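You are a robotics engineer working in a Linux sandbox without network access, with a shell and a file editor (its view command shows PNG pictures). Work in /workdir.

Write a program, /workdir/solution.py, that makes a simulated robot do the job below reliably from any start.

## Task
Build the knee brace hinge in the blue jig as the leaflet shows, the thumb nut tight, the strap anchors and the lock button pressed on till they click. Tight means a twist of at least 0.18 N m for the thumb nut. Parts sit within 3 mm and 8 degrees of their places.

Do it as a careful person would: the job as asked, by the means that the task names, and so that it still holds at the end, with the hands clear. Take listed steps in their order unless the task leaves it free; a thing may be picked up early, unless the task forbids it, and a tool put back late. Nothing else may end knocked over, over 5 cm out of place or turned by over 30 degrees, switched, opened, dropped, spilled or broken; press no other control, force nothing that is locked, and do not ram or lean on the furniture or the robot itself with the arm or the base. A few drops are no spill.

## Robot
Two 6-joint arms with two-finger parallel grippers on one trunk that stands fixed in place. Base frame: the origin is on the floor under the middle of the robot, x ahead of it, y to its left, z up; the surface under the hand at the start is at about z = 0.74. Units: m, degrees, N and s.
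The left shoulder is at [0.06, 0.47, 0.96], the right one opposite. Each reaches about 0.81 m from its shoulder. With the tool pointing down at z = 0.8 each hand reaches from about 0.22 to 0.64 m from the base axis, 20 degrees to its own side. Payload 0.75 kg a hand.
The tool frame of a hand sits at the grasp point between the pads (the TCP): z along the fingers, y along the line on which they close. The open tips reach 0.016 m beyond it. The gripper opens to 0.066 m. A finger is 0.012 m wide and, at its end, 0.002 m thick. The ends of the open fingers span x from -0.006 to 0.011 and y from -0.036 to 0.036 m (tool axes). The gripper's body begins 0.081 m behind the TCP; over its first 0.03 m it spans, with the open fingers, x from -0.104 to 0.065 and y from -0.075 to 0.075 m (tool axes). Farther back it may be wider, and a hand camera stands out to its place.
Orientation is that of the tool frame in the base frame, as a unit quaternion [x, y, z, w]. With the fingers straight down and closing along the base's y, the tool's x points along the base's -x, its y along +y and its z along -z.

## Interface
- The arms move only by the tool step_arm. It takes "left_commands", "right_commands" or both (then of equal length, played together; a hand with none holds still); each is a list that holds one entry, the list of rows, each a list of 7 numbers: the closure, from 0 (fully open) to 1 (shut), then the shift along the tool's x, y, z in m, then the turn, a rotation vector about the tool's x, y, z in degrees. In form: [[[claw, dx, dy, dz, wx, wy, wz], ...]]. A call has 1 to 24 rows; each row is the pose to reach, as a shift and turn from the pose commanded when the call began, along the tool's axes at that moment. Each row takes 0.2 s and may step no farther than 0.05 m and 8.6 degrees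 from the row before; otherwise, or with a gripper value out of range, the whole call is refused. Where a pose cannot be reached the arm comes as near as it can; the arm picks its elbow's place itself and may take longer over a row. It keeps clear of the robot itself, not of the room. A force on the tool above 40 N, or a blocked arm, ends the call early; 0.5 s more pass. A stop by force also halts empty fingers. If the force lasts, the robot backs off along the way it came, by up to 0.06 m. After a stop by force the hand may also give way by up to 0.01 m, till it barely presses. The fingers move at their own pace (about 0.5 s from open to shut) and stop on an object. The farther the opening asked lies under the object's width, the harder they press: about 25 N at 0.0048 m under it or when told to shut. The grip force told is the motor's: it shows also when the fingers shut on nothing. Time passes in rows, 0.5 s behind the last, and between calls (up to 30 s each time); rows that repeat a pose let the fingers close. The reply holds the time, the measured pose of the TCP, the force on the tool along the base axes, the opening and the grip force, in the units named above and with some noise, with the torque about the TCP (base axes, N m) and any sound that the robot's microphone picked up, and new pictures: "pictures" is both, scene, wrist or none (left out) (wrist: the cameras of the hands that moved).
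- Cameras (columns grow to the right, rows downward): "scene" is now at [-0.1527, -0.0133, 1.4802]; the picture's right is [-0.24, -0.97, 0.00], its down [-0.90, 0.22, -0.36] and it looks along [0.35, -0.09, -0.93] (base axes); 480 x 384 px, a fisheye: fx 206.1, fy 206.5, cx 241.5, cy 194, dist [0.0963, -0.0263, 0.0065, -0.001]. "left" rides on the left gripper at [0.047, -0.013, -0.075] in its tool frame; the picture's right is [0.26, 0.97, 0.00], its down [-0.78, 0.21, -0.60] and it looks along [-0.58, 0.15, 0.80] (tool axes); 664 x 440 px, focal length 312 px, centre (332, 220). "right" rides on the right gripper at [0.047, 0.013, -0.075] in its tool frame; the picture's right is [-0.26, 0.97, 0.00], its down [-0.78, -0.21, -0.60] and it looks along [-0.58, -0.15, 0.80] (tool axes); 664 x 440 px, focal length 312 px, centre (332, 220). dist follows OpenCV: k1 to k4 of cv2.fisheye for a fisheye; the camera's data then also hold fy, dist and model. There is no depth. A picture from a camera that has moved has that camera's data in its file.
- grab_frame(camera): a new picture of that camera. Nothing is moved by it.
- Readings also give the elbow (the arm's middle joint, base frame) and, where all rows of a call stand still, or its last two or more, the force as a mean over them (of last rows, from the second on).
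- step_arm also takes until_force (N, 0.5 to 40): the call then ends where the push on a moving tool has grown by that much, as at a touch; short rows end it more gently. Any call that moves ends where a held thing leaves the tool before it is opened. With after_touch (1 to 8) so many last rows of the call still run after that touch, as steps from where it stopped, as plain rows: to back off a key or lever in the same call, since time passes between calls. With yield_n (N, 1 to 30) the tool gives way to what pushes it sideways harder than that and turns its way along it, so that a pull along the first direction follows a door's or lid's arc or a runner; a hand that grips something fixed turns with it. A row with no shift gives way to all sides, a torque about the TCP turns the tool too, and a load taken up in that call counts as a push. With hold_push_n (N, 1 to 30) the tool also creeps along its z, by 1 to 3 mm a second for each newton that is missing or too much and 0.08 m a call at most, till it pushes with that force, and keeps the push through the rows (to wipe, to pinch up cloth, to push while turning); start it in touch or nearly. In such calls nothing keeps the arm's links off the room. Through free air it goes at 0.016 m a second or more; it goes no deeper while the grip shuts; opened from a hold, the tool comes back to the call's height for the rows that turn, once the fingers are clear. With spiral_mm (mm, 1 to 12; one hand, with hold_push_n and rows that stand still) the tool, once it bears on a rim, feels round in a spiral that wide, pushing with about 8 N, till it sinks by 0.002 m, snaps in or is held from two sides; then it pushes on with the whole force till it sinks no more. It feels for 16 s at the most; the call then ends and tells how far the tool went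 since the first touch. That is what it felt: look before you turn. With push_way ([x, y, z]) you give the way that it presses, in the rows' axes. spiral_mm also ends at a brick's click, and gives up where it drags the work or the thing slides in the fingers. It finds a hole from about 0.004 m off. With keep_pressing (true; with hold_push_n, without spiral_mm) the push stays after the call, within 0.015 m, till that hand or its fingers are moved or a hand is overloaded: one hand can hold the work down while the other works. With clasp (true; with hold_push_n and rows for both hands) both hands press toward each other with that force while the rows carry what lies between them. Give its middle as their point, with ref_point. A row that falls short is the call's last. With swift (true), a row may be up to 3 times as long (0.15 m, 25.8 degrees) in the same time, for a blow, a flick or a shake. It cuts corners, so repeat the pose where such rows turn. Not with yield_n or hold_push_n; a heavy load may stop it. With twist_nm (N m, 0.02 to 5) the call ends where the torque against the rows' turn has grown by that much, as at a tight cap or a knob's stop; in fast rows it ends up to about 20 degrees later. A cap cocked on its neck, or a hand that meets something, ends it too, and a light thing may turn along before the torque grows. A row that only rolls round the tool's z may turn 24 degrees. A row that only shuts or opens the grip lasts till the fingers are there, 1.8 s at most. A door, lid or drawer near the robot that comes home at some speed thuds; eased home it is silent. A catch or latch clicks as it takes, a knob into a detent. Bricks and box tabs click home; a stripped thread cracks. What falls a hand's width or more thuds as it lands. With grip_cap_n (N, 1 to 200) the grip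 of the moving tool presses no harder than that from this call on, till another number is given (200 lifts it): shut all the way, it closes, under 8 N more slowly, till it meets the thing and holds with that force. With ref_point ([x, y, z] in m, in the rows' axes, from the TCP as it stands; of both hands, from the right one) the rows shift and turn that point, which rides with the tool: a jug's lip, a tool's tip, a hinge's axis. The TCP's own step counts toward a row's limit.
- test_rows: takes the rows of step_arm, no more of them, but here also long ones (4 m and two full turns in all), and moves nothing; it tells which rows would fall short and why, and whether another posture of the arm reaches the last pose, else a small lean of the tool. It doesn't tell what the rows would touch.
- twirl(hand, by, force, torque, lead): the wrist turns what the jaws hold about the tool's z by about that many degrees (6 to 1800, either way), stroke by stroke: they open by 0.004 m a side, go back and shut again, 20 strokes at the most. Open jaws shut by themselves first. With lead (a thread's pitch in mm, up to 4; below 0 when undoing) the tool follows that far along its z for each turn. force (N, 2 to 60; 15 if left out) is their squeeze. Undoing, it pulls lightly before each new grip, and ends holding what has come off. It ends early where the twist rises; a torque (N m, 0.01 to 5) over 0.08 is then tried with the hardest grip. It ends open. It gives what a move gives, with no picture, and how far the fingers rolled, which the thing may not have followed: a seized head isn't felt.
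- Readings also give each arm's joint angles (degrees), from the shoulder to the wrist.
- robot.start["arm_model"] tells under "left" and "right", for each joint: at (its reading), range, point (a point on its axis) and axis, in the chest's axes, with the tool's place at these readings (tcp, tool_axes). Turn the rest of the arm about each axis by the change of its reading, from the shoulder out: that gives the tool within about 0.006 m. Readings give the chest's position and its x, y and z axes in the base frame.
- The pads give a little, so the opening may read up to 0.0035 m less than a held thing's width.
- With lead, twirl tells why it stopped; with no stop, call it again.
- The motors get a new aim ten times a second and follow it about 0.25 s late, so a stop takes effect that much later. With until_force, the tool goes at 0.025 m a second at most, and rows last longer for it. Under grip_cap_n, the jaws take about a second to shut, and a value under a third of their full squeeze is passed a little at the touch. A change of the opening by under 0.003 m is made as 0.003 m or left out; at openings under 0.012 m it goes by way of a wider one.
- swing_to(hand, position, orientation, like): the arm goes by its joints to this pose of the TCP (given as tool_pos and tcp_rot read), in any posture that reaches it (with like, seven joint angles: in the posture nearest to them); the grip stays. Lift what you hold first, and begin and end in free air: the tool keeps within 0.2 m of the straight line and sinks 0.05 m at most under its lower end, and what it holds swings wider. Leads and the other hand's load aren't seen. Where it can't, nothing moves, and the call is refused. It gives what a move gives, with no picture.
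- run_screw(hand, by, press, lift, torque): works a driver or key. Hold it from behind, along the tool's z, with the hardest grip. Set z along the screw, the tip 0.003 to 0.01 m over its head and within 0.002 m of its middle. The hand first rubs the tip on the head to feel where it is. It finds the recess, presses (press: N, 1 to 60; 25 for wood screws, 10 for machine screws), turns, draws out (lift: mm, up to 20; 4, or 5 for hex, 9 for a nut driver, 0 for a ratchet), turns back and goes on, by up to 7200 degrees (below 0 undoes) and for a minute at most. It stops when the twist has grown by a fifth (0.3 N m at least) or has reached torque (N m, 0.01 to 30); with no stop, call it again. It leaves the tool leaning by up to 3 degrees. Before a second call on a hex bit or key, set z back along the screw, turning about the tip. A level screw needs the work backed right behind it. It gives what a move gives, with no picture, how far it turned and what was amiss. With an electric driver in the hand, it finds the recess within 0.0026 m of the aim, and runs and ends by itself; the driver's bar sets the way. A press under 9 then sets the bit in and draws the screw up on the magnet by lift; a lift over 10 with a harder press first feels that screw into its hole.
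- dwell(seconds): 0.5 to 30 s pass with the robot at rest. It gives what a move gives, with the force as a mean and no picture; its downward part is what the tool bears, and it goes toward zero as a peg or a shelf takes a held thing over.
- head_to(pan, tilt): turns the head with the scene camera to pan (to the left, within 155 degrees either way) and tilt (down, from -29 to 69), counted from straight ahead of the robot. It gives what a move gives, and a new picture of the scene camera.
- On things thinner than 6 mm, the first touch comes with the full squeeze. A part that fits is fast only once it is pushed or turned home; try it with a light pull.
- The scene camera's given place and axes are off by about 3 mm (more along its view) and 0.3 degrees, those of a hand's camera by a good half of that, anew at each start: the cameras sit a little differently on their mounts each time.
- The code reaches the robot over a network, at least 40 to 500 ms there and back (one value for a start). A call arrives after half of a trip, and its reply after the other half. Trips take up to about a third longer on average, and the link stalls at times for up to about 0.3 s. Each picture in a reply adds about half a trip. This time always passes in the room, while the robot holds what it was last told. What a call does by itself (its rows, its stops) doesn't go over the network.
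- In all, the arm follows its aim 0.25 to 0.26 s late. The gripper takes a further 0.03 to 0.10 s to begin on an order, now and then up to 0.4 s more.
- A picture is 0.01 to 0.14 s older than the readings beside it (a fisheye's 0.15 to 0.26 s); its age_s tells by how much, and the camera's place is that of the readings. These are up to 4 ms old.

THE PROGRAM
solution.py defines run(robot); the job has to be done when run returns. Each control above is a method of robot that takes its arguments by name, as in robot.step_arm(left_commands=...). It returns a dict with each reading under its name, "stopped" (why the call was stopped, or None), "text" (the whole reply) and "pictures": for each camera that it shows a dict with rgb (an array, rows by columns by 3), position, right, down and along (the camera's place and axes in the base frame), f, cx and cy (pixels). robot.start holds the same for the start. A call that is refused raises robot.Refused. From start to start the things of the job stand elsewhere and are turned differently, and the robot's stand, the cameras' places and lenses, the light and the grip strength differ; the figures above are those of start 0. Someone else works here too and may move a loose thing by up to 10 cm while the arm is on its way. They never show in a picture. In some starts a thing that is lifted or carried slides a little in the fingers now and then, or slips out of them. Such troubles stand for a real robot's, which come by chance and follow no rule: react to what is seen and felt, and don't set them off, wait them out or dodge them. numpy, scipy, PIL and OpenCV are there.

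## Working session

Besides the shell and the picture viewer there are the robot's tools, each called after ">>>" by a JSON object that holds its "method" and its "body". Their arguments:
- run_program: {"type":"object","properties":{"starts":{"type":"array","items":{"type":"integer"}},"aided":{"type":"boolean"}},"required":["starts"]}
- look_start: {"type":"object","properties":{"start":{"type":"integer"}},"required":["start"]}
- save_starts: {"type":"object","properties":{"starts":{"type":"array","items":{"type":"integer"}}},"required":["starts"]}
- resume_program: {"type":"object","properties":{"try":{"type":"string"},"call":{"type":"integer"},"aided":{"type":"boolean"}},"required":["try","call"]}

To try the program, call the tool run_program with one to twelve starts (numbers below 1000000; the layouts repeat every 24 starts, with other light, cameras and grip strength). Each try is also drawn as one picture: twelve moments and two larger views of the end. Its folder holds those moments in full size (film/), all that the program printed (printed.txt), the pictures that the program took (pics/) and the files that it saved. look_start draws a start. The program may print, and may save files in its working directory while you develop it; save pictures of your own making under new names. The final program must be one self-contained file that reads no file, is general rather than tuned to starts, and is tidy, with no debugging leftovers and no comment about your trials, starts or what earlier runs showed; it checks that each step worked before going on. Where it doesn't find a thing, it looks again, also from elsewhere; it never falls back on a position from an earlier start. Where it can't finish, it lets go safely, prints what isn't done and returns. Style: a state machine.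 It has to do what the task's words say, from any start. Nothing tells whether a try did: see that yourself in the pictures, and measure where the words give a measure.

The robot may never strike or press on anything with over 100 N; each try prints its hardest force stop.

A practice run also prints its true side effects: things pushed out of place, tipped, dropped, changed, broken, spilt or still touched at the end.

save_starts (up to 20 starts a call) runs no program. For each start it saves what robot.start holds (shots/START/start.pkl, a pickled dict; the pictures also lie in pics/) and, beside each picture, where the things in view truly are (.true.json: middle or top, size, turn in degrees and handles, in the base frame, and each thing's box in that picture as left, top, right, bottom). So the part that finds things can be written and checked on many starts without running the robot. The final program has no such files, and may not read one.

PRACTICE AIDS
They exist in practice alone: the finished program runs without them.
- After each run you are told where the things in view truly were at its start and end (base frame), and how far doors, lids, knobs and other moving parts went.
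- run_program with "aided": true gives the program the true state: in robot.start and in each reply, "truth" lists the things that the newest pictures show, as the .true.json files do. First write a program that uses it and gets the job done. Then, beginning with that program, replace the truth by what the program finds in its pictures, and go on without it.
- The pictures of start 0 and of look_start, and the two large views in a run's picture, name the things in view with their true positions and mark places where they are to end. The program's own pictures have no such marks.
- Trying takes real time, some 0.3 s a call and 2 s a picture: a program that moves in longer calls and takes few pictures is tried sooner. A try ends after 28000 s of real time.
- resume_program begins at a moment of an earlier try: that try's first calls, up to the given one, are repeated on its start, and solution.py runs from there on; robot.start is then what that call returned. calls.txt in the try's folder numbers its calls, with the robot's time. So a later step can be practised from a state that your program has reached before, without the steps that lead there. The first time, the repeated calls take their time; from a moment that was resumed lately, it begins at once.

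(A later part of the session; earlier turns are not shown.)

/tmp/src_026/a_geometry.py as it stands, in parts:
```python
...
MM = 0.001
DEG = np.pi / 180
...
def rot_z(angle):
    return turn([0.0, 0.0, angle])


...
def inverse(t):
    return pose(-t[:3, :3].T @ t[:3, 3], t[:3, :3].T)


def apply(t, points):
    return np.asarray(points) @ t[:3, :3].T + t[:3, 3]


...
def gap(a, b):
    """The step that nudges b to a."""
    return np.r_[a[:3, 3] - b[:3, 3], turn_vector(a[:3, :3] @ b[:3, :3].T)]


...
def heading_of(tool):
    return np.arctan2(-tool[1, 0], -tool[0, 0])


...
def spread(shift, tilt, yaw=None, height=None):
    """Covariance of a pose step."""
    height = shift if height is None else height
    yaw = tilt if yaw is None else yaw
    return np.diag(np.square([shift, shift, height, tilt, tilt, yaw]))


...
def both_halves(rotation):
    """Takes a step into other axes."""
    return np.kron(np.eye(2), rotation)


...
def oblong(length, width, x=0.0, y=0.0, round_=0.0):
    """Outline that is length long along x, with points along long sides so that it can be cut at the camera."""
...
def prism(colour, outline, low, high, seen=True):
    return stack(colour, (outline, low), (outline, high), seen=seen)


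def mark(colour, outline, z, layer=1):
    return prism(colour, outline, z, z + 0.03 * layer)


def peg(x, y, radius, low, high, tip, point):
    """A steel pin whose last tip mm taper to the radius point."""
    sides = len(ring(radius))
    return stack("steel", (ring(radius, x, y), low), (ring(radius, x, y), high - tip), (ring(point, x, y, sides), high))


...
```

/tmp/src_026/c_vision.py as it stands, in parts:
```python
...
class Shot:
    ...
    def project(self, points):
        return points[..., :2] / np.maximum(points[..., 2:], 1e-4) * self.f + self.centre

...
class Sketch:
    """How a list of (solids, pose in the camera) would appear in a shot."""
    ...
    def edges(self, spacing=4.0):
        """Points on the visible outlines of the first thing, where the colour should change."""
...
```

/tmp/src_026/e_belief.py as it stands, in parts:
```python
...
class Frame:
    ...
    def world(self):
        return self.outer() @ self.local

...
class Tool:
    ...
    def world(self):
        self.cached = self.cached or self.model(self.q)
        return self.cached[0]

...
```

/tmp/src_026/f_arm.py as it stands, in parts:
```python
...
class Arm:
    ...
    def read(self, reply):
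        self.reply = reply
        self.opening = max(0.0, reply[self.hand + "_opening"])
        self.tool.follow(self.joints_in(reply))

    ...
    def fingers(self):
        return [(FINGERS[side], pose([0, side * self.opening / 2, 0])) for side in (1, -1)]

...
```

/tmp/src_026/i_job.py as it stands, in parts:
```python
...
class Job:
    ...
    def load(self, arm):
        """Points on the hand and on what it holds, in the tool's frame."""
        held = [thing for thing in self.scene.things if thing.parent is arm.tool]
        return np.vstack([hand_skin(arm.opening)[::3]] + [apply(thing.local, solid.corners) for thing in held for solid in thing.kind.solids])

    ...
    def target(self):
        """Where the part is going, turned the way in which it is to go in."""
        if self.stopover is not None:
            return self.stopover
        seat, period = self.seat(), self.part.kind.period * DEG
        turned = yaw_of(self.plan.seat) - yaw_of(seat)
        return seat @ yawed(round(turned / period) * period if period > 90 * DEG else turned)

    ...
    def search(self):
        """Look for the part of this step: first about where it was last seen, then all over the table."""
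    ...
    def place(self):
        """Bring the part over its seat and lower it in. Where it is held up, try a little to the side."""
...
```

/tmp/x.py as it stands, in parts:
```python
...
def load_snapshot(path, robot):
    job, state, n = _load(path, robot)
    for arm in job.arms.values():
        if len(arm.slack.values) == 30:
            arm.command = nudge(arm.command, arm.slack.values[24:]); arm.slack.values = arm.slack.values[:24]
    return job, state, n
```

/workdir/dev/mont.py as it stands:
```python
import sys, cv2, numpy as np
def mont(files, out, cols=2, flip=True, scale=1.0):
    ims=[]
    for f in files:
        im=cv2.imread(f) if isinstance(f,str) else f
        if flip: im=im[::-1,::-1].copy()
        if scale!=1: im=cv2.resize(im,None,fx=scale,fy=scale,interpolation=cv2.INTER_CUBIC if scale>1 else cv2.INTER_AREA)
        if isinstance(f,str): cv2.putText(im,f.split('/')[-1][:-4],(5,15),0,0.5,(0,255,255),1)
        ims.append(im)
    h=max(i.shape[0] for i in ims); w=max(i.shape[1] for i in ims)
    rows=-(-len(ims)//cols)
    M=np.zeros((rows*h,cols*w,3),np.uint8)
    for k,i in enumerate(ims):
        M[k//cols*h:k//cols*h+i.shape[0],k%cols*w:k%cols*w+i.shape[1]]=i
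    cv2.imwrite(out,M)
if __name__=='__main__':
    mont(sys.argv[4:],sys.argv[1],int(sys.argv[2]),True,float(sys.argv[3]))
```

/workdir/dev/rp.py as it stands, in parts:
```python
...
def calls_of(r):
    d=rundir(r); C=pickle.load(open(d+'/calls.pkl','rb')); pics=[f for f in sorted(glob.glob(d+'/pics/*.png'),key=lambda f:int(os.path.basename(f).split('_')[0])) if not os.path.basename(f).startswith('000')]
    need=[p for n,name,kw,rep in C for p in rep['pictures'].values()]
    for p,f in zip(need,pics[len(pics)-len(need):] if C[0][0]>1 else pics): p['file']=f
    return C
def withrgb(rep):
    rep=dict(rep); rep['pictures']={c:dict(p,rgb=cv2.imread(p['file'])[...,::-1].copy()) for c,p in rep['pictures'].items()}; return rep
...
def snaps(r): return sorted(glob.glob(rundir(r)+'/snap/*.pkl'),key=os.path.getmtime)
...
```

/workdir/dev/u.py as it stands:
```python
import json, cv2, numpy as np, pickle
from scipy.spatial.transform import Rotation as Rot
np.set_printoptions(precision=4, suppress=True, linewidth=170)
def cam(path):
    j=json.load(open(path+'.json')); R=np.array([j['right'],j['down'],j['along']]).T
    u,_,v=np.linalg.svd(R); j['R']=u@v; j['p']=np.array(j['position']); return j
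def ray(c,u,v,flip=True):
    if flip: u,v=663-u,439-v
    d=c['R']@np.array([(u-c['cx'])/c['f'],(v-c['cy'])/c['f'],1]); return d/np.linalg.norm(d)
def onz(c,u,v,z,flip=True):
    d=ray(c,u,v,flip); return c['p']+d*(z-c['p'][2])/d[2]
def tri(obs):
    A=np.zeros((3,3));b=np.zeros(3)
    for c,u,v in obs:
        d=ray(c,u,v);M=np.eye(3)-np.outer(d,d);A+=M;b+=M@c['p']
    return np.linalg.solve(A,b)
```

```bash
cd /workdir; cat > /tmp/t2.py <<'E'
import re,numpy as np,collections
np.set_printoptions(suppress=True,precision=1,linewidth=200)
D=collections.defaultdict(list)
for s in range(10):
    L=open(f'runs/026_start{s}/log.txt').read().split('\n'); step=0; last={}
    for l in L:
        m=re.search(r'== \w+ step (\d+)',l)
        if m: step=int(m[1])
        m=re.search(r'\] +(left|right) (.*?) [\d.]+ n\d+ .*seen \[(.*?)\] true \[(.*?)\]',l)
        if m and m[2] not in last.get('done',[]): last.setdefault(m[2],[]).append((m[1],np.array(m[3].split(),float),np.array(m[4].split(','),float)*1000))
        m=re.search(r'sits (.*) \[(.*?)\]',l)
        if m:
            D[step,m[1]].append((s,np.array(m[2].split(),float),last[m[1]][-1]))
for k in sorted(D):
    off=np.array([d[1] for d in D[k]]); tr=np.array([d[2][2] for d in D[k]]); 
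    print(k,D[k][0][2][0],'n',len(off),'off mean',np.median(off,0),'true median',np.median(tr,0),'mean',tr.mean(0))
    if k[0]<6: print('     ',' '.join(f"{t[0]:.0f}:{o[0]:+.1f}" for t,o in zip(tr,off)),'| y',' '.join(f"{t[1]:.0f}:{o[1]:+.1f}" for t,o in zip(tr,off)))
E
python3 /tmp/t2.py; cat shots/2/pics/*scene*.true.json | python3 -c "
import json,sys
d=json.load(sys.stdin); d=d.get('things',d) if isinstance(d,dict) else d
for t in d: print({k:v for k,v in t.items() if k in('name','centre','yaw','size')})" | head -30
```

```text
(0, 'cuff') left n 10 off mean [ 0.6 -0.1  0. ] true median [592. 115.] mean [592.  114.9]
      592:+0.3 592:+0.5 591:+0.7 592:+0.3 591:+0.5 593:+1.5 592:+0.5 592:+0.7 592:+0.6 593:+1.6 | y 115:+0.0 116:+0.3 115:+0.0 115:-0.1 115:+0.6 114:-0.7 114:-0.4 115:-0.2 115:+0.5 115:-0.4
(1, 'cuff') left n 10 off mean [0.6 0.1 0. ] true median [592. 205.] mean [591.8 204.7]
      593:+1.1 592:+0.9 592:+0.9 591:+0.2 592:+0.5 592:+0.4 591:+0.3 591:+0.2 592:+0.6 592:+0.7 | y 204:-0.8 205:+0.3 205:-0.1 204:-0.7 205:+0.3 205:+0.2 205:+0.2 205:-0.1 204:-0.8 205:+0.2
(2, 'cuff') right n 10 off mean [0.6 0.1 0. ] true median [592.  -85.5] mean [591.8 -85.5]
      592:+0.5 592:+0.8 593:+1.6 592:+0.6 591:+0.2 592:+0.5 591:+0.6 591:+0.3 593:+1.7 591:+0.1 | y -86:-0.1 -86:-0.6 -85:+0.4 -85:+0.9 -85:+0.4 -85:+0.1 -86:-0.5 -86:+0.0 -85:+0.4 -86:-0.1
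(3, 'cuff') right n 10 off mean [1.4 0.6 0. ] true median [ 592. -165.] mean [ 592.1 -165.1]
      591:+0.5 593:+1.6 591:+0.5 593:+1.6 593:+1.7 591:+0.6 592:+1.4 592:+1.4 592:+0.6 593:+1.5 | y -166:-0.3 -165:+0.7 -165:+0.3 -165:+0.8 -165:+0.7 -165:+0.1 -165:+0.6 -164:+0.8 -166:-0.2 -165:+0.6
(4, 'pad') left n 10 off mean [0.6 0.1 0. ] true median [593.  10.] mean [592.8   9.8]
      593:+0.7 592:+0.1 593:+0.3 593:+0.7 593:+0.5 593:-0.0 592:+0.2 593:+0.8 593:+0.9 593:+0.6 | y 10:+0.4 10:+0.2 9:-0.1 10:+0.1 10:+0.5 10:-0.1 9:-0.6 10:+0.4 10:+0.1 10:+0.1
(5, 'hub') left n 10 off mean [ 0.4  0.6 -0.1] true median [600.  10.] mean [599.7  10.3]
      600:+0.5 599:+0.2 600:+0.6 600:+0.4 600:+0.3 600:+0.4 599:-0.7 600:+0.7 600:+0.8 599:-0.0 | y 10:+0.0 11:+1.0 10:+0.6 10:+0.3 11:+0.9 10:+0.8 9:-0.2 11:+0.6 10:+0.1 11:+1.1
(6, 'washer') left n 9 off mean [0.1 0.1 0.1] true median [593.  10.] mean [592.8  10.1]
(7, 'thigh bar') left n 9 off mean [-0.2 -0.1  0.2] true median [592. 114.] mean [591.4 114.1]
(8, 'washer') left n 9 off mean [0.2 0.  0.2] true median [591.  10.] mean [591.7  10.3]
(9, 'calf bar') right n 14 off mean [-0.1  0.3  0.3] true median [592.5 -83. ] mean [592.4 -82.6]
(10, 'washer') left n 8 off mean [0.2 0.1 0.5] true median [592.  10.] mean [592.1  10.2]
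(11, 'plate') right n 8 off mean [-0.3  0.   0.2] true median [600.  10.] mean [599.6  10.1]
(12, 'green pin') left n 8 off mean [-0.1  0.1 -0.3] true median [572.5  21. ] mean [572.9  21.4]
(13, 'red pin') left n 8 off mean [-0.2 -0.1 -0.2] true median [572.   0.] mean [572.1  -0.4]
(14, 'nut') right n 8 off mean [-0.1  0.  -0.2] true median [592.  10.] mean [591.9  10.2]
(15, 'button') left n 7 off mean [-0.1 -0.2 -0.3] true median [592.  65.] mean [592.   64.9]
(16, 'anchor') left n 7 off mean [-0.2  0.  -0.2] true median [592. 115.] mean [592.1 114.9]
(17, 'anchor') left n 7 off mean [-0.2 -0.2 -0.2] true median [592. 205.] mean [591.9 204.7]
(18, 'anchor') right n 7 off mean [-0.2  0.1 -0.2] true median [593. -85.] mean [ 594.4 -122. ]
(19, 'anchor') right n 7 off mean [-0.3  0.  -0.2] true median [ 592. -165.] mean [ 592.4 -164.7]
{'name': 'round knee pad', 'centre': [0.661, 0.317, 0.745], 'size': [0.058, 0.058, 0.01], 'yaw': -116.0}
{'name': 'hinge hub', 'centre': [0.765, 0.428, 0.763], 'size': [0.058, 0.073, 0.046], 'yaw': -77.0}
{'name': 'nylon washer', 'centre': [0.466, -0.029, 0.759], 'size': [0.026, 0.026, 0.003], 'yaw': -91.0}
{'name': 'long thigh bar', 'centre': [0.469, 0.14, 0.764], 'size': [0.236, 0.028, 0.013], 'yaw': -91.0}
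{'name': 'nylon washer', 'centre': [0.409, -0.027, 0.759], 'size': [0.026, 0.026, 0.003], 'yaw': -91.0}
{'name': 'short calf bar', 'centre': [0.414, 0.15, 0.76], 'size': [0.214, 0.028, 0.004], 'yaw': -91.0}
{'name': 'nylon washer', 'centre': [0.465, -0.088, 0.759], 'size': [0.026, 0.026, 0.003], 'yaw': -91.0}
{'name': 'angle plate', 'centre': [0.437, -0.208, 0.762], 'size': [0.058, 0.073, 0.008], 'yaw': -91.0}
{'name': 'green stop pin', 'centre': [0.408, -0.088, 0.765], 'size': [0.012, 0.012, 0.035], 'yaw': -91.0}
{'name': 'red stop pin', 'centre': [0.407, -0.13, 0.765], 'size': [0.012, 0.012, 0.035], 'yaw': -91.0}
{'name': 'padded cuff', 'centre': [0.434, 0.323, 0.753], 'size': [0.05, 0.095, 0.026], 'yaw': -103.0}
{'name': 'padded cuff', 'centre': [0.431, 0.448, 0.753], 'size': [0.05, 0.095, 0.026], 'yaw': -59.0}
{'name': 'padded cuff', 'centre': [0.459, -0.313, 0.753], 'size': [0.05, 0.095, 0.026], 'yaw': -93.0}
{'name': 'padded cuff', 'centre': [0.429, -0.433, 0.753], 'size': [0.05, 0.095, 0.026], 'yaw': -66.0}
{'name': 'thumb nut', 'centre': [0.694, -0.278, 0.752], 'size': [0.036, 0.036, 0.024], 'yaw': -73.0}
{'name': 'lock button', 'centre': [0.769, -0.41, 0.747], 'size': [0.022, 0.034, 0.015], 'yaw': -92.0}
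```

```bash
cd /workdir; cat dev/rp.py; cat dev/bias.py; ls runs/026_start2/snap | head -20; ls runs/026_start2/pics | head -5; nproc
```

```text
"""offline replay helpers"""
exec(open('/workdir/dev/lib.py').read())
exec(open('/workdir/dev/z_dev.py').read().replace("def run(robot)","def dev_run(robot)"))
def rundir(r): return glob.glob(f'/workdir/runs/{r}*')[0]
def calls_of(r):
    d=rundir(r); C=pickle.load(open(d+'/calls.pkl','rb')); pics=[f for f in sorted(glob.glob(d+'/pics/*.png'),key=lambda f:int(os.path.basename(f).split('_')[0])) if not os.path.basename(f).startswith('000')]
    need=[p for n,name,kw,rep in C for p in rep['pictures'].values()]
    for p,f in zip(need,pics[len(pics)-len(need):] if C[0][0]>1 else pics): p['file']=f
    return C
def withrgb(rep):
    rep=dict(rep); rep['pictures']={c:dict(p,rgb=cv2.imread(p['file'])[...,::-1].copy()) for c,p in rep['pictures'].items()}; return rep
class Replay:
    class Refused(Exception): pass
    def __init__(s,r,after=0):
        s.C=[c for c in calls_of(r) if c[0]>after]; s.start=None
    def __getattr__(s,name):
        def call(**kw):
            while s.C:
                n,nm,k,rep=s.C.pop(0)
                if nm==name and k.keys()==kw.keys() and k.get('camera')==kw.get('camera'): DEV['n']=n-1; return withrgb(rep)
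            raise StopIteration
        return call
def snaps(r): return sorted(glob.glob(rundir(r)+'/snap/*.pkl'),key=os.path.getmtime)
def replay(r,snap,stop=99,out='/tmp/rp'):
    """snap: file name prefix such as 003_survey"""
    os.makedirs(out,exist_ok=True); f=[f for f in snaps(r) if os.path.basename(f).startswith(snap)][0]; os.chdir(out)
    rob=Recorder(Replay(r,int(os.path.basename(f).split('_')[0]))); job,state,DEV['n']=load_snapshot(f,rob); DEV.update(stop=stop,out=None,calls=[])
    try: job.run(getattr(job,state))
    except StopIteration: pass
    flush_overlay(); return job
if __name__=='__main__':
    os.system('rm -rf /tmp/rp'); replay(sys.argv[1],sys.argv[2],int(sys.argv[3]) if len(sys.argv)>3 else 99); print(open('/tmp/rp/log.txt').read())
"""bias.py run... : seen-true of held parts at the last hover less that of the same part seated (mm), in the hand's axes (along heading, left, up)"""
import sys,re,glob,pickle,numpy as np,collections
from scipy.spatial.transform import Rotation
np.set_printoptions(suppress=True,precision=1,linewidth=200)
res=collections.defaultdict(list)
for run in sys.argv[1:]:
    C={n:r for n,_,_,r in pickle.load(open(f'/workdir/runs/{run}/calls.pkl','rb'))}
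    state=None;held=[];name=None
    for l in open(f'/workdir/runs/{run}/log.txt'):
        m=re.match(r'\[\s*(\d+)\s+([\d.]+)\] (.*)',l)
        if not m: continue
        n,s=int(m[1]),m[3]
        if s.startswith('== '):
            state=s.split()[1]
            if state=='choose': held=[]
        elif s.startswith('plan'): p=s.split(); i=p.index('cost'); name=' '.join(p[1:i-1]); hand=p[i-1]; tilt=p[i+3]
        elif s.startswith('  hover'): last='hover'
        elif s.startswith('  sink'): last='sink'
        elif '| seen' in s and name and f' {name} ' in s.split(' d ')[0]:
            m=re.search(r'seen \[(.*?)\] true \[(.*?)\] foot (\S+) yaw (\S+)',s)
            d=np.array(m[1].split(),float)-np.r_[np.array(m[2].split(','),float),float(m[3])]*1000
            if state=='place' and last=='hover' and n-1 in C and hand+'_tcp_rot' in C[n-1]:
                R=Rotation.from_quat(C[n-1][hand+'_tcp_rot']).as_matrix(); h=np.arctan2(-R[1,0],-R[0,0]); held.append(d)
            if state=='check' and held:
                b=np.mean(held,0)-d; c,s_=np.cos(h),np.sin(h); res[name].append(np.r_[c*b[0]+s_*b[1],-s_*b[0]+c*b[1],b[2]]); held=[]
for k,v in res.items(): print(f'{k:10s} n{len(v):3d} mean',np.mean(v,0),'sd',np.std(v,0))
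000_start.pkl
003_survey.pkl
013_choose.pkl
013_pick.pkl
025_place.pkl
039_release.pkl
041_check.pkl
043_choose.pkl
043_next_step.pkl
043_pick.pkl
054_place.pkl
062_release.pkl
064_check.pkl
066_choose.pkl
066_next_step.pkl
066_pick.pkl
078_place.pkl
090_release.pkl
092_check.pkl
094_choose.pkl
000_left.json
000_left.png
000_right.json
000_right.png
000_scene.json
2
```

```bash
cd /workdir; cat dev/lib.py; cat > /tmp/t3.py <<'E'
import sys
exec(open('/workdir/dev/rp.py').read().split("if __name__")[0])
def cuffs(foam=5.6,top=11.5,L=94.9,W=49.8,stud=26,Lf=None,Wf=None):
    o=oblong(L,W,round_=12); of=oblong(Lf or L,Wf or W,round_=12)
    return [prism("foam", of, 0, foam), prism("shell", o, foam, top), peg(0, 0, 4.05, top, stud, 2.9, 1.6), *[mark("slot", oblong(4, 34, x), top) for x in (38, -38)]]
cases=[]
for s in range(10):
    r=f'026_start{s}'; C={c[0]:c for c in calls_of(r)}
    for f in [f for f in snaps(r) if f.endswith('_next_step.pkl')][:4]:
        job,_,n=load_snapshot(f,None); arm=job.plan.arm
        rep=withrgb(C[n][3]); shot=arm.shot(rep['pictures'][arm.hand]); cases.append((job,arm,shot))
print(len(cases))
def test(**kw):
    sol=cuffs(**kw); out=[]
    for job,arm,shot in cases:
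        part=job.part; view=inverse(arm.camera.world()); seat=job.target(); ax=both_halves(view[:3,:3])
        res=[]
        for cov in (spread(2*MM,0.02*DEG,2*DEG,0.02*MM),spread(2*MM,1*DEG,2*DEG,2*MM)):
            fit=job.scene.fit(arm,shot,sol,view@seat,ax@cov@ax.T,part); fit=job.scene.fit(arm,shot,sol,fit.place,ax@cov@ax.T*.5,part)
            g=gap(arm.camera.world()@fit.place,seat); R=rot_z(-heading_of(arm.tool.world()))
            res+=[*(g/([MM]*3+[DEG]*3)),fit.support]
        out.append(res)
    out=np.array(out); print(kw,out.mean(0).round(2),'sd x',out[:,0].std().round(2))
test(); test(top=12); test(top=12,foam=6); test(top=12,foam=5); test(top=11)
E
python3 /tmp/t3.py
```

```text
import sys,glob,os,time; sys.path.insert(0,'/workdir/dev')
from u import *
from mont import mont
VERB=[0]; IMS=[]
def overlay(shot,sc,arm,thing,fit,scale=1):
    im=cv2.resize(np.clip(shot.image[...,::-1]*215,0,255).astype(np.uint8),None,fx=scale,fy=scale,interpolation=cv2.INTER_CUBIC)
    th=[(thing.kind.solids,fit.place)]+[(s,inverse(arm.camera.local)@p) for s,p in arm.fingers()]+[([prism('table',oblong(3000,3000),900,910,False)],np.eye(4))]
    e=Sketch(shot,th).edges(3)
    for p in shot.project(apply(fit.place,e.point)): cv2.circle(im,tuple(np.rint(((p+.5)*scale-.5)*16).astype(int)),10,(0,0,255),-1,cv2.LINE_AA,4)
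    return im
def LOG(text,shot=None,arm=None,thing=None,fit=None):
    if VERB[0]: print(text)
    if VERB[0]>1 and shot is not None: IMS.append(overlay(shot,None,arm,thing,fit))
for f in sorted(glob.glob('/workdir/src/[a-y]_*.py')): exec(compile(open(f).read(),f,'exec'))
class Fake:
    def __init__(s,start): s.start=start
def truth(s):
    out=[]
    for f in glob.glob(f'/workdir/shots/{s}/pics/*.true.json'):
        for t in json.load(open(f))['things']:
            if not any(t['name']==o['name'] and norm(np.subtract(t['centre'],o['centre']))<.005 for o in out): out.append(t)
    return out
40
{} [ 0.64  0.1   0.   -0.   -0.01 -0.    0.98  1.    0.09 -0.2  -0.09 -0.48 -0.02  0.98] sd x 0.52
{'top': 12} [ 0.39  0.08 -0.   -0.   -0.01 -0.02  0.97  1.34  0.11 -0.97 -0.1  -0.63 -0.04  0.98] sd x 0.51
{'top': 12, 'foam': 6} [ 0.35  0.08 -0.   -0.   -0.01 -0.01  0.97  1.24  0.11 -0.9  -0.08 -0.59 -0.03  0.98] sd x 0.51
{'top': 12, 'foam': 5} [ 0.39  0.09 -0.   -0.   -0.01 -0.03  0.87  1.43  0.12 -1.06 -0.12 -0.69 -0.04  0.93] sd x 0.51
{'top': 11} [ 0.86  0.11  0.01 -0.   -0.01  0.01  0.94  0.62  0.07  0.6  -0.08 -0.34 -0.    0.98] sd x 0.54
```

```bash
cd /workdir; cat >> /tmp/t3.py <<'E'
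job,arm,shot=cases[10]; part=job.part; view=inverse(arm.camera.world()); ax=both_halves(view[:3,:3])
fit=job.scene.fit(arm,shot,part.kind.solids,view@job.target(),ax@spread(2*MM,0.02*DEG,2*DEG,0.02*MM)@ax.T,part)
sc=4
im=cv2.resize(np.clip(shot.image[...,::-1]*215,0,255).astype(np.uint8),None,fx=sc,fy=sc,interpolation=cv2.INTER_CUBIC)
fing=[(s,inverse(arm.camera.local)@p) for s,p in arm.fingers()]+[([prism('table',oblong(3000,3000),900,910,False)],np.eye(4))]
A=(part.kind.solids,fit.place); B=(job.scene.jig.kind.solids,view@job.scene.jig.world())
for th,col in (([A,B]+fing,(0,0,255)),([B,A]+fing,(0,200,0))):
    e=Sketch(shot,th).edges(3)
    for p in shot.project(apply(th[0][1],e.point)): cv2.circle(im,tuple(np.rint(((p+.5)*sc-.5)*16).astype(int)),14,col,-1,cv2.LINE_AA,4)
c=(shot.project(fit.place[:3,3])*sc).astype(int)
cv2.imwrite('/tmp/a.png',im[max(0,c[1]-550):c[1]+500,max(0,c[0]-500):c[0]+500][::-1,::-1])
E
sed -i 's/^test(); test.*$//' /tmp/t3.py; python3 /tmp/t3.py
```

```text
40
```

View /tmp/a.png

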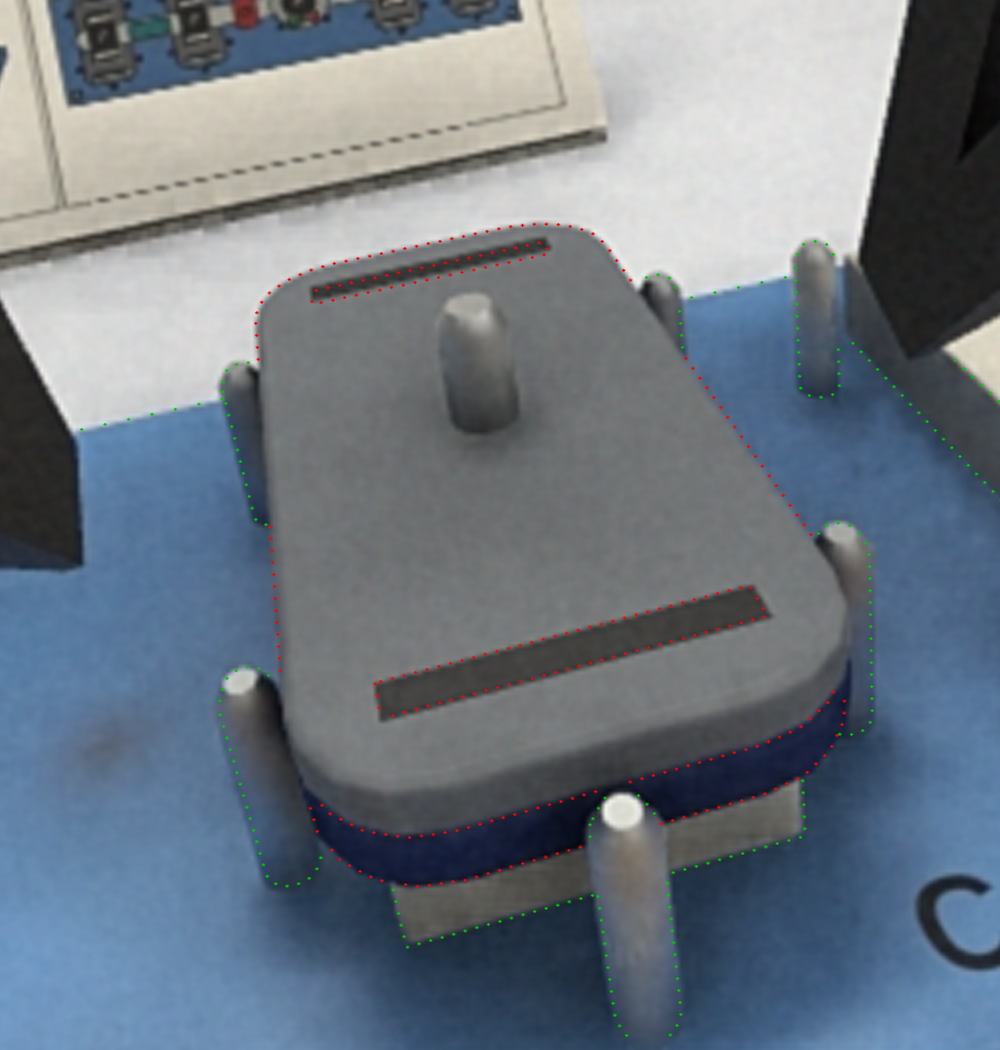

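```bash
cd /workdir; cat dev/jq.py; python3 dev/jq.py 026_start2 292 303 2>&1 | cut -c1-220;  python3 dev/jq.py 026_start4 330 338 2>&1 | cut -c1-220; python3 dev/jq.py 026_start6 301 309 2>&1 | cut -c1-220
```

```text
"""jq.py run from to : commanded and measured joint steps"""
exec(open('/workdir/dev/lib.py').read())
import pickle
np.set_printoptions(suppress=True,linewidth=200,precision=2)
C=pickle.load(open(f'/workdir/runs/{sys.argv[1]}/calls.pkl','rb')); a,b=int(sys.argv[2]),int(sys.argv[3]); last={}
for n,name,kw,r in C:
    if name!='step_arm': continue
    h='left' if 'left_commands' in kw else 'right'
    T=pose(r[h+'_tool_pos'],Rotation.from_quat(r[h+'_tcp_rot']).as_matrix()); q=joints_for(h,T)
    if a<=n<=b and h in last:
        T0,q0=last[h]; rows=np.array(kw[h+'_commands'][0])
        if 'hold_push_n' in kw:
            w=T0[:3,:3]@kw['push_way']; dq=np.linalg.solve(forward(h,q0)[1],np.r_[w*creep_length(len(rows)),0,0,0]); what=f'creep{len(rows):2d} {w}'
        else: dq=joints_for(h,T0@pose(rows[-1,1:4],turn(rows[-1,4:]*DEG)))-q0; what='move'
        print(n,what,'cmd',dq/DEG,'got',(q-q0)/DEG,'dp',((T[:3,3]-T0[:3,3])/MM).round(1),'F',r[h+'_force'],'q',(q/DEG).round(0))
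    last[h]=T,q
292 move cmd [ 3.16  5.18 -5.27 -0.39 -1.33  2.75] got [ 2.85  2.77 -3.51 -0.68 -1.48  2.54] dp [ -3.5  28.2 -10.9] F [-4.2, -1.4, 0.8] q [ 21.  70.  35.  46.  65. -80.]
294 creep 2 [-0.    0.23 -0.97] cmd [ 0.1   0.51 -0.12  0.12 -0.34 -0.23] got [ 0.05  0.73 -0.34  0.14 -0.21 -0.07] dp [ 0.2  0.7 -5.6] F [-4.4, -1.4, 0.2] q [ 21.  71.  35.  46.  65. -81.]
295 creep 2 [-0.03  0.26 -0.97] cmd [ 0.11  0.49 -0.09  0.13 -0.35 -0.23] got [ 0.15  0.51 -0.26 -0.08 -0.2  -0.17] dp [-0.3  1.2 -4.2] F [-4.3, -2.0, 0.9] q [ 21.  72.  35.  46.  65. -81.]
296 creep 1 [ 0.25  0.37 -0.9 ] cmd [ 0.04  0.32 -0.35 -0.01 -0.    0.06] got [ 0.04  0.17 -0.09  0.1  -0.16 -0.1 ] dp [ 0.3  0.6 -1.1] F [-5.0, -1.5, -0.4] q [ 21.  72.  34.  46.  65. -81.]
297 creep 1 [ 0.09  0.1  -0.99] cmd [ 0.01  0.21 -0.11  0.03 -0.08 -0.08] got [-0.01  0.29 -0.27  0.1   0.06 -0.03] dp [ 0.2  0.3 -1.4] F [-4.4, -1.3, -0.1] q [ 21.  72.  34.  46.  65. -81.]
298 creep 3 [-0.03 -0.01 -1.  ] cmd [-0.    0.65  0.24  0.3  -0.62 -0.71] got [ 0.08  0.76 -0.12  0.09 -0.59 -0.35] dp [ 0.3  0.6 -7.3] F [-4.0, -2.5, 1.3] q [ 21.  73.  34.  46.  64. -81.]
300 creep 7 [-0.03 -0.02 -1.  ] cmd [-0.01  1.8   0.48  0.8  -1.58 -1.83] got [-0.03  1.07 -0.22  0.68 -0.78 -1.3 ] dp [ 1.1  0.7 -8.9] F [-6.8, -4.0, 4.5] q [ 21.  74.  34.  47.  63. -82.]
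301 creep 5 [-0.02 -0.01 -1.  ] cmd [-0.    1.36  0.1   0.53 -1.   -1.18] got [ 0.01  0.04 -0.08 -0.02  0.03  0.04] dp [0.1 0.1 0. ] F [-4.4, -2.4, 2.9] q [ 21.  74.  34.  47.  63. -82.]
302 creep 5 [-0.02 -0.01 -1.  ] cmd [-0.    1.36  0.1   0.53 -1.   -1.18] got [ 0.    0.07 -0.15 -0.03  0.05  0.06] dp [0.2 0.1 0. ] F [-5.0, -2.2, 2.7] q [ 21.  74.  34.  47.  63. -82.]
330 creep 2 [-0.07  0.29 -0.95] cmd [ 0.13  0.46 -0.06  0.1  -0.39 -0.18] got [ 0.12  0.44  0.19  0.16 -0.43 -0.22] dp [-1.   1.  -5.5] F [-4.5, -2.6, 0.4] q [ 22.  73.  31.  42.  67. -82.]
331 move cmd [-0.22 -1.01  0.16 -0.24  0.78  0.45] got [-0.23 -0.83  0.14 -0.03  0.85  0.41] dp [-0.2 -2.1  8. ] F [-5.3, -2.5, 0.3] q [ 22.  72.  32.  42.  68. -82.]
333 creep 2 [ 0.08  0.33 -0.94] cmd [ 0.12  0.68 -0.51  0.04 -0.21 -0.03] got [ 0.15  0.82 -0.78 -0.06  0.02 -0.  ] dp [ 0.1  1.7 -4.5] F [-5.2, -2.3, 0.5] q [ 22.  73.  31.  41.  68. -82.]
334 creep 2 [ 0.19  0.22 -0.96] cmd [ 0.06  0.8  -0.74  0.01 -0.08  0.  ] got [ 0.08  0.79 -0.75 -0.05 -0.25  0.08] dp [ 1.4  1.1 -4.3] F [-5.3, -1.9, 1.1] q [ 22.  74.  30.  41.  68. -82.]
335 creep 3 [-0.04 -0.01 -1.  ] cmd [ 0.    0.59  0.35  0.25 -0.7  -0.67] got [ 0.04  0.64 -0.31  0.16 -0.49 -0.39] dp [ 1.   0.9 -4.8] F [-2.9, -0.5, 1.0] q [ 22.  75.  30.  42.  67. -82.]
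336 creep 1 [-0.03 -0.01 -1.  ] cmd [ 0.    0.13  0.06  0.05 -0.14 -0.13] got [-0.03  0.25  0.05  0.21 -0.12 -0.34] dp [-0.3  0.  -2.6] F [-2.9, -1.6, 0.6] q [ 22.  75.  30.  42.  67. -82.]
338 creep 7 [-0.03 -0.01 -1.  ] cmd [ 0.    1.7   0.64  0.65 -1.74 -1.68] got [-0.02  1.04  0.2   0.65 -1.19 -1.31] dp [  0.7   0.5 -11. ] F [-3.9, -2.9, 5.4] q [ 22.  76.  30.  42.  66. -84.]
301 creep 2 [ 0.23  0.16 -0.96] cmd [ 0.03  0.79 -0.71  0.02 -0.08 -0.04] got [ 0.    0.64 -0.4   0.07 -0.18 -0.17] dp [ 0.7  0.3 -4.4] F [-4.8, -2.5, 0.3] q [ 23.  72.  34.  40.  64. -82.]
302 move cmd [-0.04 -1.76  1.72  0.01  0.03 -0.02] got [-0.02 -1.91  2.2   0.08 -0.25 -0.07] dp [-3.2 -1.7  8.2] F [-3.5, -2.5, -0.2] q [ 23.  70.  36.  41.  64. -82.]
303 creep 2 [ 0.32  0.23 -0.92] cmd [ 0.04  0.9  -0.96 -0.02  0.02  0.07] got [-0.04  0.57 -0.47  0.21 -0.26 -0.16] dp [ 1.6  0.5 -3. ] F [-4.6, -2.2, 1.5] q [ 23.  70.  36.  41.  64. -82.]
304 creep 2 [ 0.21  0.26 -0.94] cmd [ 0.07  0.8  -0.75  0.01 -0.09  0.02] got [ 0.05  0.95 -1.16 -0.17  0.07  0.21] dp [ 1.9  1.  -3.9] F [-4.7, -2.2, 1.1] q [ 23.  71.  35.  41.  64. -82.]
305 creep 1 [-0.16  0.42 -0.89] cmd [ 0.07  0.14  0.01  0.04 -0.15 -0.05] got [ 0.05  0.26 -0.15 -0.08 -0.05  0.11] dp [-0.1  0.3 -2.1] F [-5.4, -2.7, 1.2] q [ 23.  71.  34.  41.  64. -82.]
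306 creep 3 [-0.04 -0.01 -1.  ] cmd [ 0.    0.6   0.35  0.3  -0.72 -0.68] got [ 0.09  0.4   0.16  0.31 -0.94 -0.63] dp [ 1.   1.3 -4.5] F [-1.1, -1.4, 0.4] q [ 23.  72.  35.  41.  63. -83.]
307 creep 1 [-0.03 -0.01 -1.  ] cmd [ 0.    0.13  0.05  0.06 -0.14 -0.14] got [-0.05  0.33 -0.11  0.2   0.08 -0.18] dp [-0.4 -0.2 -2.6] F [-2.2, -1.2, 0.4] q [ 23.  72.  34.  41.  63. -83.]
309 creep 7 [-0.04 -0.01 -1.  ] cmd [ 0.01  1.71  0.66  0.79 -1.8  -1.74] got [-0.02  1.1  -0.12  0.61 -0.85 -1.34] dp [  0.6   0.6 -10. ] F [-4.4, -4.1, 6.8] q [ 23.  73.  34.  42.  62. -84.]
```

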